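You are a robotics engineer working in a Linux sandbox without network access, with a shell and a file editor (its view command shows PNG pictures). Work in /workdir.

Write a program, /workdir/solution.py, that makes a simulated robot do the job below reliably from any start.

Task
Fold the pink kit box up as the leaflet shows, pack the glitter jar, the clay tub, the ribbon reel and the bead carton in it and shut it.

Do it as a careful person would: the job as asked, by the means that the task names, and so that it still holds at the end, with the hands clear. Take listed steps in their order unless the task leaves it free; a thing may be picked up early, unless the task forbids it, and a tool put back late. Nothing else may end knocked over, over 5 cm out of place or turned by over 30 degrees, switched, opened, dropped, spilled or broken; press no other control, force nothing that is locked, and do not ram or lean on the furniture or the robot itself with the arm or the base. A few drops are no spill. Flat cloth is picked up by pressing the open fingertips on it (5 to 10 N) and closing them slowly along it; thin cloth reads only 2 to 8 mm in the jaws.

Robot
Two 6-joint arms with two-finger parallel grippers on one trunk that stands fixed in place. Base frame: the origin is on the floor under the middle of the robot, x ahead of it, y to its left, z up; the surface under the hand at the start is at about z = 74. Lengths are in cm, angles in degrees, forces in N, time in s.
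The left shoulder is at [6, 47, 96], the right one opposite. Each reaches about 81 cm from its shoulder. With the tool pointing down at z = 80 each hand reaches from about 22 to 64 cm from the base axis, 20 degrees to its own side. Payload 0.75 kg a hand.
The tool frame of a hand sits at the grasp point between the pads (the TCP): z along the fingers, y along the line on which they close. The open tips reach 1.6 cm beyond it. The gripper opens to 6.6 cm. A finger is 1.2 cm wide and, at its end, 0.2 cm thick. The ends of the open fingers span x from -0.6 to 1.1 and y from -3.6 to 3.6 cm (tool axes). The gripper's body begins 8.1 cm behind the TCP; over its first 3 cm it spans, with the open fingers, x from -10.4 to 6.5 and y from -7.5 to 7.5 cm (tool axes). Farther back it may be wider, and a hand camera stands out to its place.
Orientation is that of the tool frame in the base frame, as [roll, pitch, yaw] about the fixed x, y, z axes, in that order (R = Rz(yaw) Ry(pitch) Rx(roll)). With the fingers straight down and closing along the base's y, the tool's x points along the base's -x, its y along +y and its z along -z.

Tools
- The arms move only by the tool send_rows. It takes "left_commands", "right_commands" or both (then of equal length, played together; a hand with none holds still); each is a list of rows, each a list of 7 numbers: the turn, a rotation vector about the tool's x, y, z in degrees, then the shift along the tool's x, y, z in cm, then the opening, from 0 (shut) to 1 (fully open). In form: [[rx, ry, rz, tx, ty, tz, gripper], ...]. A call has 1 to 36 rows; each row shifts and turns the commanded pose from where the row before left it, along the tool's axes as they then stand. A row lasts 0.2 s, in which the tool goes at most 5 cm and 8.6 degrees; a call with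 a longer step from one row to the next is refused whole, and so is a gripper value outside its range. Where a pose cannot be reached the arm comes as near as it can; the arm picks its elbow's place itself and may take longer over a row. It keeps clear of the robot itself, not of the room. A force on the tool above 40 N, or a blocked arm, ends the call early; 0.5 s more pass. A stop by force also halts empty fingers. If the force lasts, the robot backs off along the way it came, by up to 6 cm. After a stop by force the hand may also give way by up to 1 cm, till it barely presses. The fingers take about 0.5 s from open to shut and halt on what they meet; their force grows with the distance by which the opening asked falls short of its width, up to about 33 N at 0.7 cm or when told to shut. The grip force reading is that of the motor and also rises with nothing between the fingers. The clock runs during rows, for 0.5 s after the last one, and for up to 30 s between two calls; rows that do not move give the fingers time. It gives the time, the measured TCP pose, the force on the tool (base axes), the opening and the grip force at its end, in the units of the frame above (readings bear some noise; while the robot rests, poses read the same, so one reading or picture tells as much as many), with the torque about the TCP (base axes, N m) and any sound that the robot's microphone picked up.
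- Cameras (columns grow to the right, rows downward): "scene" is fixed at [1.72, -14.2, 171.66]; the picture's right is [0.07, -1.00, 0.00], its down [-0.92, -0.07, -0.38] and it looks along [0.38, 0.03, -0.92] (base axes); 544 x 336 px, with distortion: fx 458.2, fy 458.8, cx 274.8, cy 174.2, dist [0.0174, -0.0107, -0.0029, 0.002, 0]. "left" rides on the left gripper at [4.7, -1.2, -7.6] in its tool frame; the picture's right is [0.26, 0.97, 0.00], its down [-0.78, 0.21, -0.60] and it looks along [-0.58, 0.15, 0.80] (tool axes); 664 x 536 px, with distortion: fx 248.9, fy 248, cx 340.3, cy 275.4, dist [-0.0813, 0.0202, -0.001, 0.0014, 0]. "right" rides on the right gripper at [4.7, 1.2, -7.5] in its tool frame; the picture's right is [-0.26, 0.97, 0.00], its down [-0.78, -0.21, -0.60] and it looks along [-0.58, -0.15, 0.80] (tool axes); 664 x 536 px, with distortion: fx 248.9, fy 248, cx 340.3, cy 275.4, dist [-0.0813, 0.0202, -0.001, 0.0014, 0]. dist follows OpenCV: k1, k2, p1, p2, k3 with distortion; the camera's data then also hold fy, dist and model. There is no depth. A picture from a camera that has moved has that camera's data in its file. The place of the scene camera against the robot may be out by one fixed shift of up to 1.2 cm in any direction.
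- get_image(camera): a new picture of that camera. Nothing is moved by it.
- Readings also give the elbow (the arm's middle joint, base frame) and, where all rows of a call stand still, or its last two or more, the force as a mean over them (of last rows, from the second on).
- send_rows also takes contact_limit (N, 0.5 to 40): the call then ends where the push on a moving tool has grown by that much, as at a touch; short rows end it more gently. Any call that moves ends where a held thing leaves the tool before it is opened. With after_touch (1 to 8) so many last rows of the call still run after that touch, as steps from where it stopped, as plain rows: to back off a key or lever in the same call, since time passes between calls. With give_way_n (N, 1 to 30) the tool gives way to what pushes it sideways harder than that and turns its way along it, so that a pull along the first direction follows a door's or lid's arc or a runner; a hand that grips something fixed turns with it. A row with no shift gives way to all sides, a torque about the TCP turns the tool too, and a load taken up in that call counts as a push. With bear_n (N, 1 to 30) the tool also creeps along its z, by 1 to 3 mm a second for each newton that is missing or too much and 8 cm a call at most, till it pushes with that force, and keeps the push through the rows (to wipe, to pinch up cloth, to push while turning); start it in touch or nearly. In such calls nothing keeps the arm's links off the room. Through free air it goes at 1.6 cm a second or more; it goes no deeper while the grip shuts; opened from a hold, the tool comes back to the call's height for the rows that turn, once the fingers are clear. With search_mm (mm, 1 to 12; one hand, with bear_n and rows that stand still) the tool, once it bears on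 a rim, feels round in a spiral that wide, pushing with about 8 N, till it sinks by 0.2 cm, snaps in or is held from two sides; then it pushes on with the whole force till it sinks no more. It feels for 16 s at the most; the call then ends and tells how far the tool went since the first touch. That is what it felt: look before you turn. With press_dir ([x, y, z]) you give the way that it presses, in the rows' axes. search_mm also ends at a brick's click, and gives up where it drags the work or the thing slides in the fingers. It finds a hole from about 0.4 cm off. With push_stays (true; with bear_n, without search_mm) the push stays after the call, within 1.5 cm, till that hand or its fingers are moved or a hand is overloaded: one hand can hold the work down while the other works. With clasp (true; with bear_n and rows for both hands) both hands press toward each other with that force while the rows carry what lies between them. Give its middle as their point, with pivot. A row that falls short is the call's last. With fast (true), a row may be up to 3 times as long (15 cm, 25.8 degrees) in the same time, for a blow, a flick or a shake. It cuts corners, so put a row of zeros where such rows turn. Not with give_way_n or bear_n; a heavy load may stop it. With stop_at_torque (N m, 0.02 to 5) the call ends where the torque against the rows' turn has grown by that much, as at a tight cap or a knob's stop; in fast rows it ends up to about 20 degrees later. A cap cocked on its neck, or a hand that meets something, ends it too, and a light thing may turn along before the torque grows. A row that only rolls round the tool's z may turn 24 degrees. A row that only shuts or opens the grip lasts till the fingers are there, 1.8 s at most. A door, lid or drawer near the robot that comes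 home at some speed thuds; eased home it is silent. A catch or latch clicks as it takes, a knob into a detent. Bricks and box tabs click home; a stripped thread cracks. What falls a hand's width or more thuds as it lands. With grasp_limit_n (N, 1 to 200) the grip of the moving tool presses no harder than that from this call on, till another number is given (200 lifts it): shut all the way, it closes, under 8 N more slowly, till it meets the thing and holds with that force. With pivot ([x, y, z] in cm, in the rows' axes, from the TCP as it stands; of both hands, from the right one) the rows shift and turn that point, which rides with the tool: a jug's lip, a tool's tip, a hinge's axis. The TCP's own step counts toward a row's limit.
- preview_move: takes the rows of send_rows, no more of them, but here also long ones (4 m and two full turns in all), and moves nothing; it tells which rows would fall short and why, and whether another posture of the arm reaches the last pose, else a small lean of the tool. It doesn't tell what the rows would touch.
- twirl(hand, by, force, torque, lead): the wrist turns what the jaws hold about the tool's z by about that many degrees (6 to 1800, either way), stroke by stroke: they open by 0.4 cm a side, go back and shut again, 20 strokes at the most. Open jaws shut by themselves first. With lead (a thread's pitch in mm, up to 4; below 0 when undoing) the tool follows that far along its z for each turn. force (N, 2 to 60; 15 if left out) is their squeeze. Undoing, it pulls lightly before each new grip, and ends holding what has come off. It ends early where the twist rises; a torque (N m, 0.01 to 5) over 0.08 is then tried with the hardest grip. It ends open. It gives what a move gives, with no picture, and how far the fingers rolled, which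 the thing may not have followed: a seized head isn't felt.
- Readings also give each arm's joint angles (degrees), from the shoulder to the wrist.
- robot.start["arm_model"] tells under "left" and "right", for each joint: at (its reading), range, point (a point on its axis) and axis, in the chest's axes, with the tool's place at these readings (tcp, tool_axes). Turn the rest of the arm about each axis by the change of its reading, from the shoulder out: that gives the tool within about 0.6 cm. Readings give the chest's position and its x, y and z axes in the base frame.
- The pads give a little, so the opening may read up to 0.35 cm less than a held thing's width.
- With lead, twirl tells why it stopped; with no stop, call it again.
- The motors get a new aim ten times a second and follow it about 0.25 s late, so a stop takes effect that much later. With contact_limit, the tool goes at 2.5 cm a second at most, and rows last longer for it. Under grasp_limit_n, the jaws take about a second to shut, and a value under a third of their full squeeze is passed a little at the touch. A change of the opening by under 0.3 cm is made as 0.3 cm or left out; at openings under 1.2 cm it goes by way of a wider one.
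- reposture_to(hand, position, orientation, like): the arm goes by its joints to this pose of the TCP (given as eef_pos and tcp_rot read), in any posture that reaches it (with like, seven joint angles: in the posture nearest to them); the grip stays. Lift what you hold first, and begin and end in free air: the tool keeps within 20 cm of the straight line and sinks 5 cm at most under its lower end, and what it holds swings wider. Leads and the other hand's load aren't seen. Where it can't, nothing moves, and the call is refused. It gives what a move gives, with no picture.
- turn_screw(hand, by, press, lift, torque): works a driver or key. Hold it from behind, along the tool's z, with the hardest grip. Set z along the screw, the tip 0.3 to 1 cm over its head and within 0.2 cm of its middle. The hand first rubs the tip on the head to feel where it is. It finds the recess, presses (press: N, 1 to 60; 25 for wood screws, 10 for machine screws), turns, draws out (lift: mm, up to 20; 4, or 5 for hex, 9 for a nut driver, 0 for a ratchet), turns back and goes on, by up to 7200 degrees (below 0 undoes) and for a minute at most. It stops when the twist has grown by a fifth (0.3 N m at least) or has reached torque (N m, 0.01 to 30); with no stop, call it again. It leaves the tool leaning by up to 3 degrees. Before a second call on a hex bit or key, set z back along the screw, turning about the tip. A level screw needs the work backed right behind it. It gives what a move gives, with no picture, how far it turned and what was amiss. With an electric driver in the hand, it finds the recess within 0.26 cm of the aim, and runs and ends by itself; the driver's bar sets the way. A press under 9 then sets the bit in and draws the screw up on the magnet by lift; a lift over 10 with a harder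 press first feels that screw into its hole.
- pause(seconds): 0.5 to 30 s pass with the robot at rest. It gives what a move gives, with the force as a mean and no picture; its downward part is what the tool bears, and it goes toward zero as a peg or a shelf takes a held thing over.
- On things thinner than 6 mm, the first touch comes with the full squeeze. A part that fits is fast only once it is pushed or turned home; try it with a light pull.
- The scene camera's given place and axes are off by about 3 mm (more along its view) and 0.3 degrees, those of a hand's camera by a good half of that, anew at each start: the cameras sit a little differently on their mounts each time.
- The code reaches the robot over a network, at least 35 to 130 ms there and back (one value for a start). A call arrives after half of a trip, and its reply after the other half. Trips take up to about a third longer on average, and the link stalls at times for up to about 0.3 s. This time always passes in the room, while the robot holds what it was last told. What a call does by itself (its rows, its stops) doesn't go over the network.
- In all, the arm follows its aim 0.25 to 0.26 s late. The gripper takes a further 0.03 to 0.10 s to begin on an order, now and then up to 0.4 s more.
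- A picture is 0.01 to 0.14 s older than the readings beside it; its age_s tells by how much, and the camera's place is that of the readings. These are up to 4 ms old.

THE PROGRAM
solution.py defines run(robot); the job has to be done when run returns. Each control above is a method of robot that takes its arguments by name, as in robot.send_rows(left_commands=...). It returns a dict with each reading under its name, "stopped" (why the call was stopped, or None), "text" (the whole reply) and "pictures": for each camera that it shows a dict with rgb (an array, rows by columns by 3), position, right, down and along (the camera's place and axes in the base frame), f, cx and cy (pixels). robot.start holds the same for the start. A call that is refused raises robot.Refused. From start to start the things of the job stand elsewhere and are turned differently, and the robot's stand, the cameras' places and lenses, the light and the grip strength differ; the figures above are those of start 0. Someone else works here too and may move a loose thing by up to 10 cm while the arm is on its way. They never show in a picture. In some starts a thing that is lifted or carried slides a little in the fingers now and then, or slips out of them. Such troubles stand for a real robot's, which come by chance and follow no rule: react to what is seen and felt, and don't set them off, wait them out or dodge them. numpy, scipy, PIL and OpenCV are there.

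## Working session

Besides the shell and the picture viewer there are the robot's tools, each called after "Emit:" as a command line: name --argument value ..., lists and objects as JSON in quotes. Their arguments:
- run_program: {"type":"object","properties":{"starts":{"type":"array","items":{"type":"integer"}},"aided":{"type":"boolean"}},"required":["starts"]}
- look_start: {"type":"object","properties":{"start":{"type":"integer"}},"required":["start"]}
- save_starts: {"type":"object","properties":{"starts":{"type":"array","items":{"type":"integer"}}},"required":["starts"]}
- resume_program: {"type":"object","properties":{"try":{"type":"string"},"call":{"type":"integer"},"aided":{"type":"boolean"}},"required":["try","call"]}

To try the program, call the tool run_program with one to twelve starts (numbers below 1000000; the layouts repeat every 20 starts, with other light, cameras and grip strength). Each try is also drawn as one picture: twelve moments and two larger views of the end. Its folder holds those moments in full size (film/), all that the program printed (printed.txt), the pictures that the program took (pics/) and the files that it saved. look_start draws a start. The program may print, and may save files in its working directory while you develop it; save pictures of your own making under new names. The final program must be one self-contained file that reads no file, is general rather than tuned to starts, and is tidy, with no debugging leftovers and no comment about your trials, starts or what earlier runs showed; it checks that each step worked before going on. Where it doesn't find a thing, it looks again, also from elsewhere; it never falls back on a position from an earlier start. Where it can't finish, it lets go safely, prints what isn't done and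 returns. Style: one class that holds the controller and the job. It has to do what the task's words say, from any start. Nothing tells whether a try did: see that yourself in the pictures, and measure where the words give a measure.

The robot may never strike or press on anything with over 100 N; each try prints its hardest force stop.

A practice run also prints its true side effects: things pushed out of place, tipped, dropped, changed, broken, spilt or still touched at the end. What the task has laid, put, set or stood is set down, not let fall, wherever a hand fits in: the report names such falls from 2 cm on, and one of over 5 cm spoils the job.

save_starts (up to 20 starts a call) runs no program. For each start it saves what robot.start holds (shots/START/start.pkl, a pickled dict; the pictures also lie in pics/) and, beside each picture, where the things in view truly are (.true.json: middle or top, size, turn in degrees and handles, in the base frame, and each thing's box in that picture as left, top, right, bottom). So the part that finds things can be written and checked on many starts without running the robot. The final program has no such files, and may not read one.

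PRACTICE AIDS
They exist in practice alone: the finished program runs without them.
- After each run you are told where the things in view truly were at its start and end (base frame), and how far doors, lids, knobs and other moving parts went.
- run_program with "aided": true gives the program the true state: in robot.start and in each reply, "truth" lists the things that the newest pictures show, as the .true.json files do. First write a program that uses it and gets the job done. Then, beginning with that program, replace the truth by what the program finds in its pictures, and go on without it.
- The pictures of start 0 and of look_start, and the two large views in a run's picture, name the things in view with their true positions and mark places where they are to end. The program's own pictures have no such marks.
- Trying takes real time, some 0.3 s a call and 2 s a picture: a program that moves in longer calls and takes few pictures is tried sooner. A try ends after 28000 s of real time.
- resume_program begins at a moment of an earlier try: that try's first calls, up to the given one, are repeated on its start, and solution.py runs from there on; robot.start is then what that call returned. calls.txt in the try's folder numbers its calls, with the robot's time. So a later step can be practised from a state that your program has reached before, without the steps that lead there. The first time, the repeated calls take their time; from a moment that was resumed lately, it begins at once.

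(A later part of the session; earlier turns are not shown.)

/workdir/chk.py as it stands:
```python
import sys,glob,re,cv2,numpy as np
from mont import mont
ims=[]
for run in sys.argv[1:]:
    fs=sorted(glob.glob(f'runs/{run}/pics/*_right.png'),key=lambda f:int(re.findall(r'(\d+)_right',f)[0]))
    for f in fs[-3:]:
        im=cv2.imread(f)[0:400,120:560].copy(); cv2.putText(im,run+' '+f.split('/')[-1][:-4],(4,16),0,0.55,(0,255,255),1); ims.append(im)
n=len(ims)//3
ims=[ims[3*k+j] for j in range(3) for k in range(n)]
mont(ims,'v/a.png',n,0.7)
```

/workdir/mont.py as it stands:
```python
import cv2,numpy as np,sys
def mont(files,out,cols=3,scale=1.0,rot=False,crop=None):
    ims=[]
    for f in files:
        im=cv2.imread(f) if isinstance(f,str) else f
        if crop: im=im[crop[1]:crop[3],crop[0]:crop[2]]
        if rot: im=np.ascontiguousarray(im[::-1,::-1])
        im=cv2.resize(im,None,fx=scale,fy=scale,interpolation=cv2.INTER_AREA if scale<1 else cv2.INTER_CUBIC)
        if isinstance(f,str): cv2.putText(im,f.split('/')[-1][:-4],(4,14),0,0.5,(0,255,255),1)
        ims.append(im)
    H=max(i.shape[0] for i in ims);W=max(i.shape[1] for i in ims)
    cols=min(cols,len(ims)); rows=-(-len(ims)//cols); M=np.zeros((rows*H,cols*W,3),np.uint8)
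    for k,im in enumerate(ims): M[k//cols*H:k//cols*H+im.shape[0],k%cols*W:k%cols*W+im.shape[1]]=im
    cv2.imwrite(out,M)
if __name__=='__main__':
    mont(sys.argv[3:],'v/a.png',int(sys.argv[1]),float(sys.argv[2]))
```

View /workdir/v/a.png

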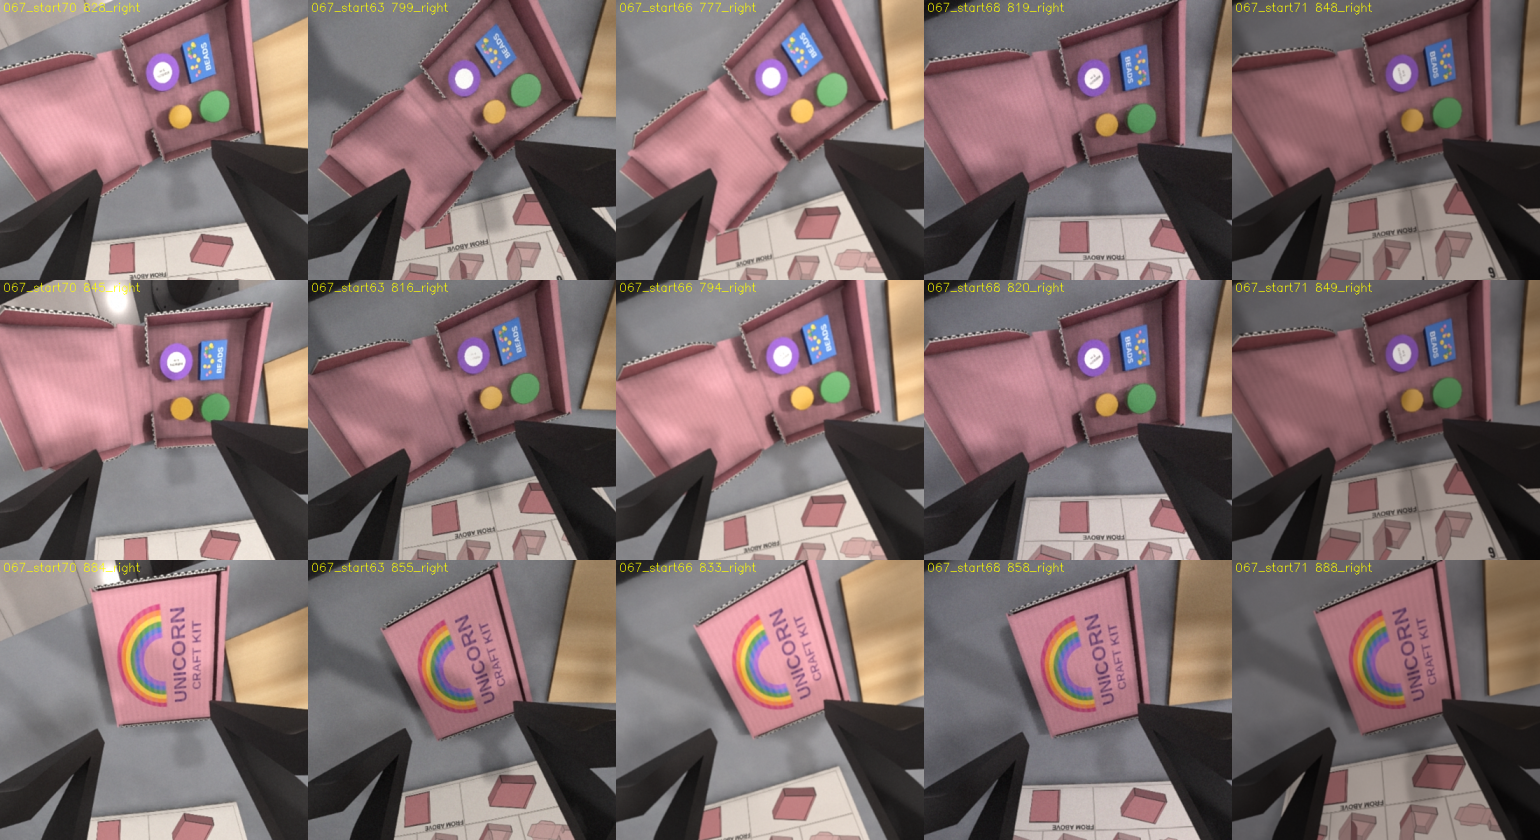

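Emit:
run_program --starts '[72,73,74,75,78,79]'

```text
start 72: the program ran to its end; ended at 1362 s after 755 calls; force stops 0; side effects: none; picture: runs/068_start72/film.png
truly, at the start (base frame, cm): pink kit box middle [32.2, -11.7, 74.1], turned 150.0 degrees; glitter jar middle [39.4, 19.9, 76.5], turned -97.0 degrees; pink kit box inside top [32.1, -11.9, 74.3], turned 150.0 degrees; clay tub middle [38.5, 11.9, 76.4], turned -97.0 degrees; ribbon reel middle [29.5, 21.0, 75.9], turned -97.0 degrees; bead carton middle [28.6, 13.1, 76.0], turned -97.0 degrees; kit goods board middle [34.0, 16.5, 74.4], turned -97.0 degrees; pink kit box front wall middle [37.2, -3.2, 74.1], turned to -0.0 degrees (shut 90.0, open 0.0); pink kit box wall top middle [38.5, -0.9, 74.1], turned to -0.0 degrees (shut 90.0, open 0.0); pink kit box inner wall middle [39.8, 1.3, 74.1], turned to 0.0 degrees (shut 90.0, open 0.0); pink kit box right front ear middle [28.0, 2.6, 74.1], turned to -0.0 degrees (shut 90.0, open 0.0); pink kit box right side middle [22.8, -6.2, 74.1], turned to 0.0 degrees (shut 90.0, open 0.0); pink kit box left front ear middle [46.8, -8.5, 74.1], turned to -0.0 degrees (shut 90.0, open 0.0); pink kit box left side middle [41.6, -17.2, 74.1], turned to 0.0 degrees (shut 90.0, open 0.0); pink kit box back wall middle [27.2, -20.3, 74.1], turned to -0.0 degrees (shut 90.0, open 0.0); pink kit box right back ear middle [17.8, -14.7, 74.1], turned to 0.0 degrees (shut 90.0, open 0.0)
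truly, at the end (base frame, cm): pink kit box middle [33.4, -6.7, 74.1], turned -172.0 degrees; pink kit box inside top [33.5, -6.9, 74.3], turned -172.0 degrees; kit goods board middle [34.0, 16.5, 74.4], turned -97.0 degrees; pink kit box wall top middle [32.5, 0.6, 78.7], turned to 83.0 degrees (shut 90.0, open 0.0); pink kit box front wall middle [32.4, 0.9, 76.4], turned to 89.4 degrees (shut 90.0, open 0.0); pink kit box inner wall middle [32.5, 0.2, 76.5], turned to 96.0 degrees (shut 90.0, open 0.0); pink kit box lid flap middle [32.6, -0.2, 76.7], turned to 86.2 degrees (shut 90.0, open 0.0); pink kit box lid middle [33.5, -7.4, 78.6], turned to 93.4 degrees (shut 90.0, open 0.0); pink kit box back wall middle [34.5, -14.4, 76.4], turned to 87.2 degrees (shut 90.0, open 0.0); pink kit box right side middle [24.8, -7.8, 76.4], turned to 89.6 degrees (shut 90.0, open 0.0); pink kit box right lid wing middle [25.3, -8.2, 76.9], turned to 88.4 degrees (shut 90.0, open 0.0); pink kit box left side middle [42.0, -5.5, 76.4], turned to 89.6 degrees (shut 90.0, open 0.0)
truly, parts that move: pink kit box front wall turns from 90 (shut) to 0 (open) degrees: -0 at the start, -2.4 to 90.9 on the way, 89.4 at the end; pink kit box wall top turns from 90 (shut) to 0 (open) degrees: -0 at the start, -0.1 to 97.4 on the way, 83 at the end; pink kit box inner wall turns from 90 (shut) to 0 (open) degrees: 0 at the start, 0 to 104.3 on the way, 96 at the end; pink kit box right front ear turns from 90 (shut) to 0 (open) degrees: -0 at the start, -22.5 to 149.9 on the way, 89.6 at the end; pink kit box right side turns from 90 (shut) to 0 (open) degrees: 0 at the start, 0 to 144.1 on the way, 89.6 at the end; pink kit box left front ear turns from 90 (shut) to 0 (open) degrees: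 -0 at the start, -26.5 to 147.1 on the way, 89.6 at the end; pink kit box left side turns from 90 (shut) to 0 (open) degrees: 0 at the start, 0 to 145.6 on the way, 89.6 at the end; pink kit box back wall turns from 90 (shut) to 0 (open) degrees: -0 at the start, -1.1 to 90.5 on the way, 87.2 at the end
The box is folded, packed and shut.

start 73: the program ran to its end; ended at 1445 s after 803 calls; force stops 0; side effects: none; picture: runs/068_start73/film.png
truly, at the start (base frame, cm): pink kit box middle [32.2, -17.2, 74.1], turned -172.0 degrees; glitter jar middle [39.4, 19.0, 76.5], turned -82.0 degrees; pink kit box inside top [32.2, -17.3, 74.3], turned -172.0 degrees; clay tub middle [40.5, 11.0, 76.4], turned -82.0 degrees; ribbon reel middle [29.5, 17.7, 75.9], turned -82.0 degrees; bead carton middle [30.6, 9.7, 76.0], turned -82.0 degrees; pink kit box front wall middle [30.8, -7.3, 74.1], turned to -0.0 degrees (shut 90.0, open 0.0); pink kit box wall top middle [30.4, -4.8, 74.1], turned to -0.0 degrees (shut 90.0, open 0.0); pink kit box inner wall middle [30.1, -2.2, 74.1], turned to 0.0 degrees (shut 90.0, open 0.0); pink kit box left front ear middle [41.6, -5.6, 74.1], turned to -0.0 degrees (shut 90.0, open 0.0); pink kit box left side middle [43.0, -15.6, 74.1], turned to 0.0 degrees (shut 90.0, open 0.0); kit goods board middle [35.0, 14.4, 74.4], turned -82.0 degrees; pink kit box right front ear middle [20.0, -8.6, 74.1], turned to -0.0 degrees (shut 90.0, open 0.0); pink kit box right side middle [21.4, -18.7, 74.1], turned to 0.0 degrees (shut 90.0, open 0.0); pink kit box back wall middle [33.6, -27.0, 74.1], turned to -0.0 degrees (shut 90.0, open 0.0); pink kit box left back ear middle [44.3, -25.4, 74.1], turned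 to 0.0 degrees (shut 90.0, open 0.0)
truly, at the end (base frame, cm): kit goods board middle [35.0, 14.4, 74.4], turned -82.0 degrees; pink kit box wall top middle [32.9, 1.7, 78.7], turned to 82.7 degrees (shut 90.0, open 0.0); pink kit box front wall middle [32.9, 2.0, 76.4], turned to 89.4 degrees (shut 90.0, open 0.0); pink kit box inner wall middle [33.0, 1.3, 76.5], turned to 96.3 degrees (shut 90.0, open 0.0); pink kit box lid flap middle [33.1, 0.9, 76.7], turned to 86.1 degrees (shut 90.0, open 0.0); pink kit box lid middle [34.2, -6.3, 78.6], turned to 93.4 degrees (shut 90.0, open 0.0); pink kit box back wall middle [35.2, -13.3, 76.4], turned to 87.2 degrees (shut 90.0, open 0.0); pink kit box right side middle [25.5, -6.9, 76.4], turned to 89.5 degrees (shut 90.0, open 0.0); pink kit box right lid wing middle [26.0, -7.3, 76.8], turned to 88.9 degrees (shut 90.0, open 0.0); pink kit box left side middle [42.6, -4.3, 76.4], turned to 89.5 degrees (shut 90.0, open 0.0); pink kit box left lid wing middle [42.3, -4.8, 76.9], turned to 88.4 degrees (shut 90.0, open 0.0)
truly, parts that move: pink kit box front wall turns from 90 (shut) to 0 (open) degrees: -0 at the start, -2.2 to 91 on the way, 89.4 at the end; pink kit box wall top turns from 90 (shut) to 0 (open) degrees: -0 at the start, -0.1 to 97.6 on the way, 82.7 at the end; pink kit box inner wall turns from 90 (shut) to 0 (open) degrees: 0 at the start, 0 to 106.9 on the way, 96.3 at the end; pink kit box left front ear turns from 90 (shut) to 0 (open) degrees: -0 at the start, -24.4 to 146.7 on the way, 89.6 at the end; pink kit box left side turns from 90 (shut) to 0 (open) degrees: 0 at the start, 0 to 144.9 on the way, 89.5 at the end; pink kit box right front ear turns from 90 (shut) to 0 (open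) degrees: -0 at the start, -27.9 to 147.2 on the way, 89.6 at the end; pink kit box right side turns from 90 (shut) to 0 (open) degrees: 0 at the start, 0 to 146.6 on the way, 89.5 at the end; pink kit box back wall turns from 90 (shut) to 0 (open) degrees: -0 at the start, -4.8 to 90.6 on the way, 87.2 at the end
The box is folded, packed and shut.

start 74: the program ran to its end; ended at 1346 s after 742 calls; force stops 0; side effects: none; picture: runs/068_start74/film.png
truly, at the start (base frame, cm): pink kit box middle [32.9, -11.7, 74.1], turned 164.0 degrees; glitter jar middle [39.5, 22.5, 76.5], turned -89.0 degrees; pink kit box inside top [32.8, -11.9, 74.3], turned 164.0 degrees; clay tub middle [39.7, 14.5, 76.4], turned -89.0 degrees; ribbon reel middle [29.5, 22.3, 75.9], turned -89.0 degrees; bead carton middle [29.7, 14.3, 76.0], turned -89.0 degrees; kit goods board middle [34.6, 18.4, 74.4], turned -89.0 degrees; pink kit box right side middle [22.4, -8.7, 74.1], turned to 0.0 degrees (shut 90.0, open 0.0); pink kit box right front ear middle [25.2, 1.1, 74.1], turned to -0.0 degrees (shut 90.0, open 0.0); pink kit box front wall middle [35.6, -2.2, 74.1], turned to -0.0 degrees (shut 90.0, open 0.0); pink kit box wall top middle [36.3, 0.3, 74.1], turned to -0.0 degrees (shut 90.0, open 0.0); pink kit box inner wall middle [37.0, 2.7, 74.1], turned to 0.0 degrees (shut 90.0, open 0.0); pink kit box right back ear middle [19.7, -18.2, 74.1], turned to 0.0 degrees (shut 90.0, open 0.0); pink kit box back wall middle [30.1, -21.3, 74.1], turned to -0.0 degrees (shut 90.0, open 0.0); pink kit box left side middle [43.4, -14.8, 74.1], turned to 0.0 degrees (shut 90.0, open 0.0); pink kit box left front ear middle [46.2, -5.0, 74.1],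 turned to -0.0 degrees (shut 90.0, open 0.0)
truly, at the end (base frame, cm): pink kit box inside top [35.0, -6.5, 74.3], turned -179.0 degrees; kit goods board middle [34.6, 18.4, 74.4], turned -89.0 degrees; pink kit box wall top middle [34.8, 1.0, 78.7], turned to 82.1 degrees (shut 90.0, open 0.0); pink kit box right front ear middle [29.0, 0.9, 76.4], turned to 89.6 degrees (shut 90.0, open 0.0); pink kit box front wall middle [34.8, 1.3, 76.4], turned to 89.4 degrees (shut 90.0, open 0.0); pink kit box inner wall middle [34.8, 0.6, 76.5], turned to 96.9 degrees (shut 90.0, open 0.0); pink kit box lid flap middle [34.8, 0.2, 76.7], turned to 86.1 degrees (shut 90.0, open 0.0); pink kit box right back ear middle [29.0, -13.8, 76.4], turned to 89.4 degrees (shut 90.0, open 0.0); pink kit box back wall middle [35.1, -14.1, 76.4], turned to 87.2 degrees (shut 90.0, open 0.0); pink kit box lid middle [35.0, -7.1, 78.6], turned to 93.5 degrees (shut 90.0, open 0.0); pink kit box right side middle [26.3, -6.5, 76.4], turned to 89.5 degrees (shut 90.0, open 0.0); pink kit box right lid wing middle [26.8, -7.0, 76.8], turned to 89.4 degrees (shut 90.0, open 0.0); pink kit box left side middle [43.6, -6.2, 76.4], turned to 89.5 degrees (shut 90.0, open 0.0)
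truly, parts that move: pink kit box right side turns from 90 (shut) to 0 (open) degrees: 0 at the start, 0 to 144 on the way, 89.5 at the end; pink kit box right front ear turns from 90 (shut) to 0 (open) degrees: -0 at the start, -22.1 to 148 on the way, 89.6 at the end; pink kit box front wall turns from 90 (shut) to 0 (open) degrees: -0 at the start, -2.9 to 91 on the way, 89.4 at the end; pink kit box wall top turns from 90 (shut) to 0 (open) degrees: -0 at the start, -0.1 to 96.7 on the way, 82.1 at the end; pink kit box inner wall turns from 90 (shut) to 0 (open) degrees: 0 at the start, 0 to 107.4 on the way, 96.9 at the end; pink kit box right back ear turns from 90 (shut) to 0 (open) degrees: 0 at the start, -22.1 to 147.8 on the way, 89.4 at the end; pink kit box back wall turns from 90 (shut) to 0 (open) degrees: -0 at the start, -1.2 to 90.6 on the way, 87.2 at the end; pink kit box left side turns from 90 (shut) to 0 (open) degrees: 0 at the start, 0 to 148.5 on the way, 89.5 at the end
The box is folded, packed and shut.

start 75: the program ran to its end; ended at 1422 s after 825 calls; force stops 1, the hardest at 40 N; side effects: none; picture: runs/068_start75/film.png
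truly, at the start (base frame, cm): pink kit box middle [35.8, -15.7, 74.1], turned 180.0 degrees; glitter jar middle [39.3, 22.4, 76.5], turned -94.0 degrees; pink kit box inside top [35.8, -15.8, 74.3], turned 180.0 degrees; clay tub middle [38.7, 14.4, 76.4], turned -94.0 degrees; ribbon reel middle [29.3, 23.1, 75.9], turned -94.0 degrees; bead carton middle [28.7, 15.1, 76.0], turned -94.0 degrees; pink kit box right front ear middle [24.9, -5.4, 74.1], turned to -0.0 degrees (shut 90.0, open 0.0); pink kit box right side middle [24.9, -15.6, 74.1], turned to 0.0 degrees (shut 90.0, open 0.0); pink kit box front wall middle [35.8, -5.7, 74.1], turned to -0.0 degrees (shut 90.0, open 0.0); pink kit box wall top middle [35.8, -3.1, 74.1], turned to -0.0 degrees (shut 90.0, open 0.0); kit goods board middle [34.0, 18.7, 74.4], turned -94.0 degrees; pink kit box inner wall middle [35.9, -0.6, 74.1], turned to 0.0 degrees (shut 90.0, open 0.0); pink kit box right back ear middle [24.9, -25.5, 74.1], turned to 0.0 degrees (shut 90.0, open 0.0); pink kit box left front ear middle [46.7, -5.5, 74.1], turned to -0.0 degrees (shut 90.0, open 0.0); pink kit box back wall middle [35.8, -25.6, 74.1], turned to -0.0 degrees (shut 90.0, open 0.0); pink kit box left side middle [46.7, -15.7, 74.1], turned to 0.0 degrees (shut 90.0, open 0.0)
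truly, at the end (base frame, cm): pink kit box middle [32.0, -8.8, 74.1], turned -178.0 degrees; pink kit box inside top [32.0, -8.9, 74.3], turned -178.0 degrees; kit goods board middle [34.0, 18.7, 74.4], turned -94.0 degrees; pink kit box wall top middle [31.7, -1.4, 78.7], turned to 81.7 degrees (shut 90.0, open 0.0); pink kit box front wall middle [31.7, -1.1, 76.4], turned to 89.4 degrees (shut 90.0, open 0.0); pink kit box right front ear middle [25.9, -1.6, 76.4], turned to 89.6 degrees (shut 90.0, open 0.0); pink kit box inner wall middle [31.8, -1.8, 76.5], turned to 97.3 degrees (shut 90.0, open 0.0); pink kit box lid flap middle [31.8, -2.2, 76.8], turned to 86.6 degrees (shut 90.0, open 0.0); pink kit box lid middle [32.0, -9.5, 78.6], turned to 93.0 degrees (shut 90.0, open 0.0); pink kit box back wall middle [32.3, -16.5, 76.4], turned to 87.2 degrees (shut 90.0, open 0.0); pink kit box right back ear middle [26.1, -16.3, 76.4], turned to 89.3 degrees (shut 90.0, open 0.0); pink kit box right side middle [23.3, -9.1, 76.4], turned to 89.5 degrees (shut 90.0, open 0.0); pink kit box right lid wing middle [23.7, -9.5, 76.9], turned to 87.6 degrees (shut 90.0, open 0.0); pink kit box left side middle [40.7, -8.5, 76.4], turned to 89.5 degrees (shut 90.0, open 0.0); leaflet middle [61.9, -19.0, 87.3], turned -102.0 degrees
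truly, parts that move: pink kit box right front ear turns from 90 (shut) to 0 (open) degrees: -0 at the start, -21.3 to 149.1 on the way, 89.6 at the end; pink kit box right side turns from 90 (shut) to 0 (open) degrees: 0 at the start, 0 to 143.7 on the way, 89.5 at the end; pink kit box front wall turns from 90 (shut) to 0 (open) degrees: -0 at the start, -1.8 to 91.6 on the way, 89.4 at the end; pink kit box wall top turns from 90 (shut) to 0 (open) degrees: -0 at the start, -0.1 to 97.5 on the way, 81.7 at the end; pink kit box inner wall turns from 90 (shut) to 0 (open) degrees: 0 at the start, 0 to 107.5 on the way, 97.3 at the end; pink kit box right back ear turns from 90 (shut) to 0 (open) degrees: 0 at the start, -21.2 to 148.3 on the way, 89.3 at the end; pink kit box left front ear turns from 90 (shut) to 0 (open) degrees: -0 at the start, -24.8 to 147 on the way, 89.6 at the end; pink kit box back wall turns from 90 (shut) to 0 (open) degrees: -0 at the start, -1.1 to 90.6 on the way, 87.2 at the end
The box is folded, packed and shut.

start 78: the program ran to its end; ended at 1409 s after 786 calls; force stops 0; side effects: none; picture: runs/068_start78/film.png
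truly, at the start (base frame, cm): pink kit box middle [30.8, -17.2, 74.1], turned 156.0 degrees; glitter jar middle [38.2, 21.1, 76.5], turned -83.0 degrees; pink kit box inside top [30.7, -17.4, 74.3], turned 156.0 degrees; clay tub middle [39.1, 13.1, 76.4], turned -83.0 degrees; ribbon reel middle [28.3, 19.9, 75.9], turned -83.0 degrees; bead carton middle [29.2, 12.0, 76.0], turned -83.0 degrees; kit goods board middle [33.7, 16.5, 74.4], turned -83.0 degrees; pink kit box right front ear middle [25.1, -3.5, 74.1], turned to -0.0 degrees (shut 90.0, open 0.0); pink kit box front wall middle [34.9, -8.2, 74.1], turned to -0.0 degrees (shut 90.0, open 0.0); pink kit box wall top middle [36.0, -5.8, 74.1], turned to -0.0 degrees (shut 90.0, open 0.0); pink kit box right side middle [20.8, -12.7, 74.1], turned to 0.0 degrees (shut 90.0, open 0.0); pink kit box inner wall middle [37.0, -3.5, 74.1], turned to 0.0 degrees (shut 90.0, open 0.0); pink kit box right back ear middle [16.8, -21.7, 74.1], turned to 0.0 degrees (shut 90.0, open 0.0); pink kit box left front ear middle [44.9, -12.5, 74.1], turned to -0.0 degrees (shut 90.0, open 0.0); pink kit box back wall middle [26.7, -26.3, 74.1], turned to -0.0 degrees (shut 90.0, open 0.0); pink kit box left side middle [40.7, -21.8, 74.1], turned to 0.0 degrees (shut 90.0, open 0.0)
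truly, at the end (base frame, cm): pink kit box middle [34.7, -6.4, 74.1], turned -178.0 degrees; kit goods board middle [33.7, 16.5, 74.4], turned -83.0 degrees; pink kit box wall top middle [34.5, 1.0, 78.7], turned to 82.3 degrees (shut 90.0, open 0.0); pink kit box front wall middle [34.5, 1.3, 76.4], turned to 89.4 degrees (shut 90.0, open 0.0); pink kit box inner wall middle [34.5, 0.6, 76.5], turned to 96.7 degrees (shut 90.0, open 0.0); pink kit box right back ear middle [28.7, -13.9, 76.4], turned to 89.4 degrees (shut 90.0, open 0.0); pink kit box lid middle [34.7, -7.1, 78.4], turned to 94.5 degrees (shut 90.0, open 0.0); pink kit box back wall middle [34.9, -14.1, 76.4], turned to 87.3 degrees (shut 90.0, open 0.0); pink kit box right side middle [26.0, -6.6, 76.4], turned to 89.6 degrees (shut 90.0, open 0.0); pink kit box right lid wing middle [26.5, -7.1, 76.7], turned to 89.2 degrees (shut 90.0, open 0.0); pink kit box left side middle [43.3, -6.1, 76.4], turned to 89.6 degrees (shut 90.0, open 0.0)
truly, parts that move: pink kit box right front ear turns from 90 (shut) to 0 (open) degrees: -0 at the start, -27.9 to 149.8 on the way, 89.6 at the end; pink kit box front wall turns from 90 (shut) to 0 (open) degrees: -0 at the start, -2.4 to 91.2 on the way, 89.4 at the end; pink kit box wall top turns from 90 (shut) to 0 (open) degrees: -0 at the start, -0 to 97.5 on the way, 82.3 at the end; pink kit box right side turns from 90 (shut) to 0 (open) degrees: 0 at the start, 0 to 146.6 on the way, 89.6 at the end; pink kit box inner wall turns from 90 (shut) to 0 (open) degrees: 0 at the start, 0 to 107.1 on the way, 96.7 at the end; pink kit box right back ear turns from 90 (shut) to 0 (open) degrees: 0 at the start, -27.9 to 148.1 on the way, 89.4 at the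 end; pink kit box left front ear turns from 90 (shut) to 0 (open) degrees: -0 at the start, -19.1 to 147.6 on the way, 89.6 at the end; pink kit box back wall turns from 90 (shut) to 0 (open) degrees: -0 at the start, -1.2 to 90.6 on the way, 87.3 at the end
The box is folded, packed and shut.

start 79: the program ran to its end; ended at 1330 s after 753 calls; force stops 0; side effects: none; picture: runs/068_start79/film.png
truly, at the start (base frame, cm): pink kit box middle [30.1, -13.4, 74.1], turned 173.0 degrees; glitter jar middle [38.0, 20.5, 76.5], turned -88.0 degrees; pink kit box inside top [30.1, -13.6, 74.3], turned 173.0 degrees; clay tub middle [38.2, 12.5, 76.4], turned -88.0 degrees; ribbon reel middle [28.0, 20.2, 75.9], turned -88.0 degrees; bead carton middle [28.2, 12.2, 76.0], turned -88.0 degrees; kit goods board middle [33.1, 16.4, 74.4], turned -88.0 degrees; pink kit box front wall middle [31.3, -3.5, 74.1], turned to -0.0 degrees (shut 90.0, open 0.0); pink kit box wall top middle [31.6, -1.0, 74.1], turned to -0.0 degrees (shut 90.0, open 0.0); pink kit box left front ear middle [42.1, -4.6, 74.1], turned to -0.0 degrees (shut 90.0, open 0.0); pink kit box inner wall middle [31.9, 1.6, 74.1], turned to 0.0 degrees (shut 90.0, open 0.0); pink kit box left side middle [40.9, -14.7, 74.1], turned to 0.0 degrees (shut 90.0, open 0.0); pink kit box right front ear middle [20.5, -2.0, 74.1], turned to -0.0 degrees (shut 90.0, open 0.0); pink kit box right side middle [19.2, -12.1, 74.1], turned to 0.0 degrees (shut 90.0, open 0.0); pink kit box back wall middle [28.9, -23.2, 74.1], turned to -0.0 degrees (shut 90.0, open 0.0); pink kit box left back ear middle [39.7, -24.5, 74.1], turned to 0.0 degrees (shut 90.0, open 0.0)
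truly, at the end (base frame, cm): pink kit box inside top [34.8, -7.1, 74.3], turned -178.0 degrees; kit goods board middle [33.1, 16.4, 74.4], turned -88.0 degrees; pink kit box wall top middle [34.6, 0.4, 78.7], turned to 81.3 degrees (shut 90.0, open 0.0); pink kit box front wall middle [34.6, 0.8, 76.4], turned to 89.4 degrees (shut 90.0, open 0.0); pink kit box inner wall middle [34.6, 0.1, 76.5], turned to 97.7 degrees (shut 90.0, open 0.0); pink kit box right back ear middle [29.0, -14.5, 76.4], turned to 89.4 degrees (shut 90.0, open 0.0); pink kit box back wall middle [35.1, -14.7, 76.4], turned to 87.4 degrees (shut 90.0, open 0.0); pink kit box lid middle [34.8, -7.6, 78.3], turned to 95.3 degrees (shut 90.0, open 0.0); pink kit box right side middle [26.2, -7.2, 76.4], turned to 89.9 degrees (shut 90.0, open 0.0); pink kit box right lid wing middle [26.6, -7.7, 76.6], turned to 89.3 degrees (shut 90.0, open 0.0); pink kit box left side middle [43.5, -6.6, 76.4], turned to 89.9 degrees (shut 90.0, open 0.0)
truly, parts that move: pink kit box front wall turns from 90 (shut) to 0 (open) degrees: -0 at the start, -1.7 to 90.7 on the way, 89.4 at the end; pink kit box wall top turns from 90 (shut) to 0 (open) degrees: -0 at the start, -0.1 to 97.6 on the way, 81.3 at the end; pink kit box left front ear turns from 90 (shut) to 0 (open) degrees: -0 at the start, -27.9 to 148.3 on the way, 89.6 at the end; pink kit box inner wall turns from 90 (shut) to 0 (open) degrees: 0 at the start, 0 to 109.5 on the way, 97.7 at the end; pink kit box left side turns from 90 (shut) to 0 (open) degrees: 0 at the start, 0 to 146.4 on the way, 89.9 at the end; pink kit box right front ear turns from 90 (shut) to 0 (open) degrees: -0 at the start, -26.6 to 147.1 on the way, 89.6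 at the end; pink kit box right side turns from 90 (shut) to 0 (open) degrees: 0 at the start, 0 to 145.7 on the way, 89.9 at the end; pink kit box back wall turns from 90 (shut) to 0 (open) degrees: -0 at the start, -1 to 90.6 on the way, 87.4 at the end
The box is folded, packed and shut.
```

```bash
cd /workdir && cp solution.py fallback_068.py && python3 chk.py 068_start72 068_start73 068_start74 068_start75 068_start78 068_start79; grep -n -i -E "stop|left the tool|thud|slid" runs/068_start75/calls.txt | cut -c1-260 | head; head -3 runs/068_start75/calls.txt | cut -c1-300; for r in runs/067_* runs/068_*; do echo $r $(grep -c -i -E "left the tool" $r/calls.txt) $(grep -c -i thud $r/calls.txt); done
```

```text
1 2.2 s reposture_to
2 4.6 s send_rows
3 5.4 s reposture_to
runs/067_start63 0 0
runs/067_start66 0 0
runs/067_start68 0 0
runs/067_start70 0 0
runs/067_start71 0 0
runs/068_start72 0 0
runs/068_start73 0 0
runs/068_start74 0 0
runs/068_start75 0 0
runs/068_start78 0 0
runs/068_start79 0 0
```

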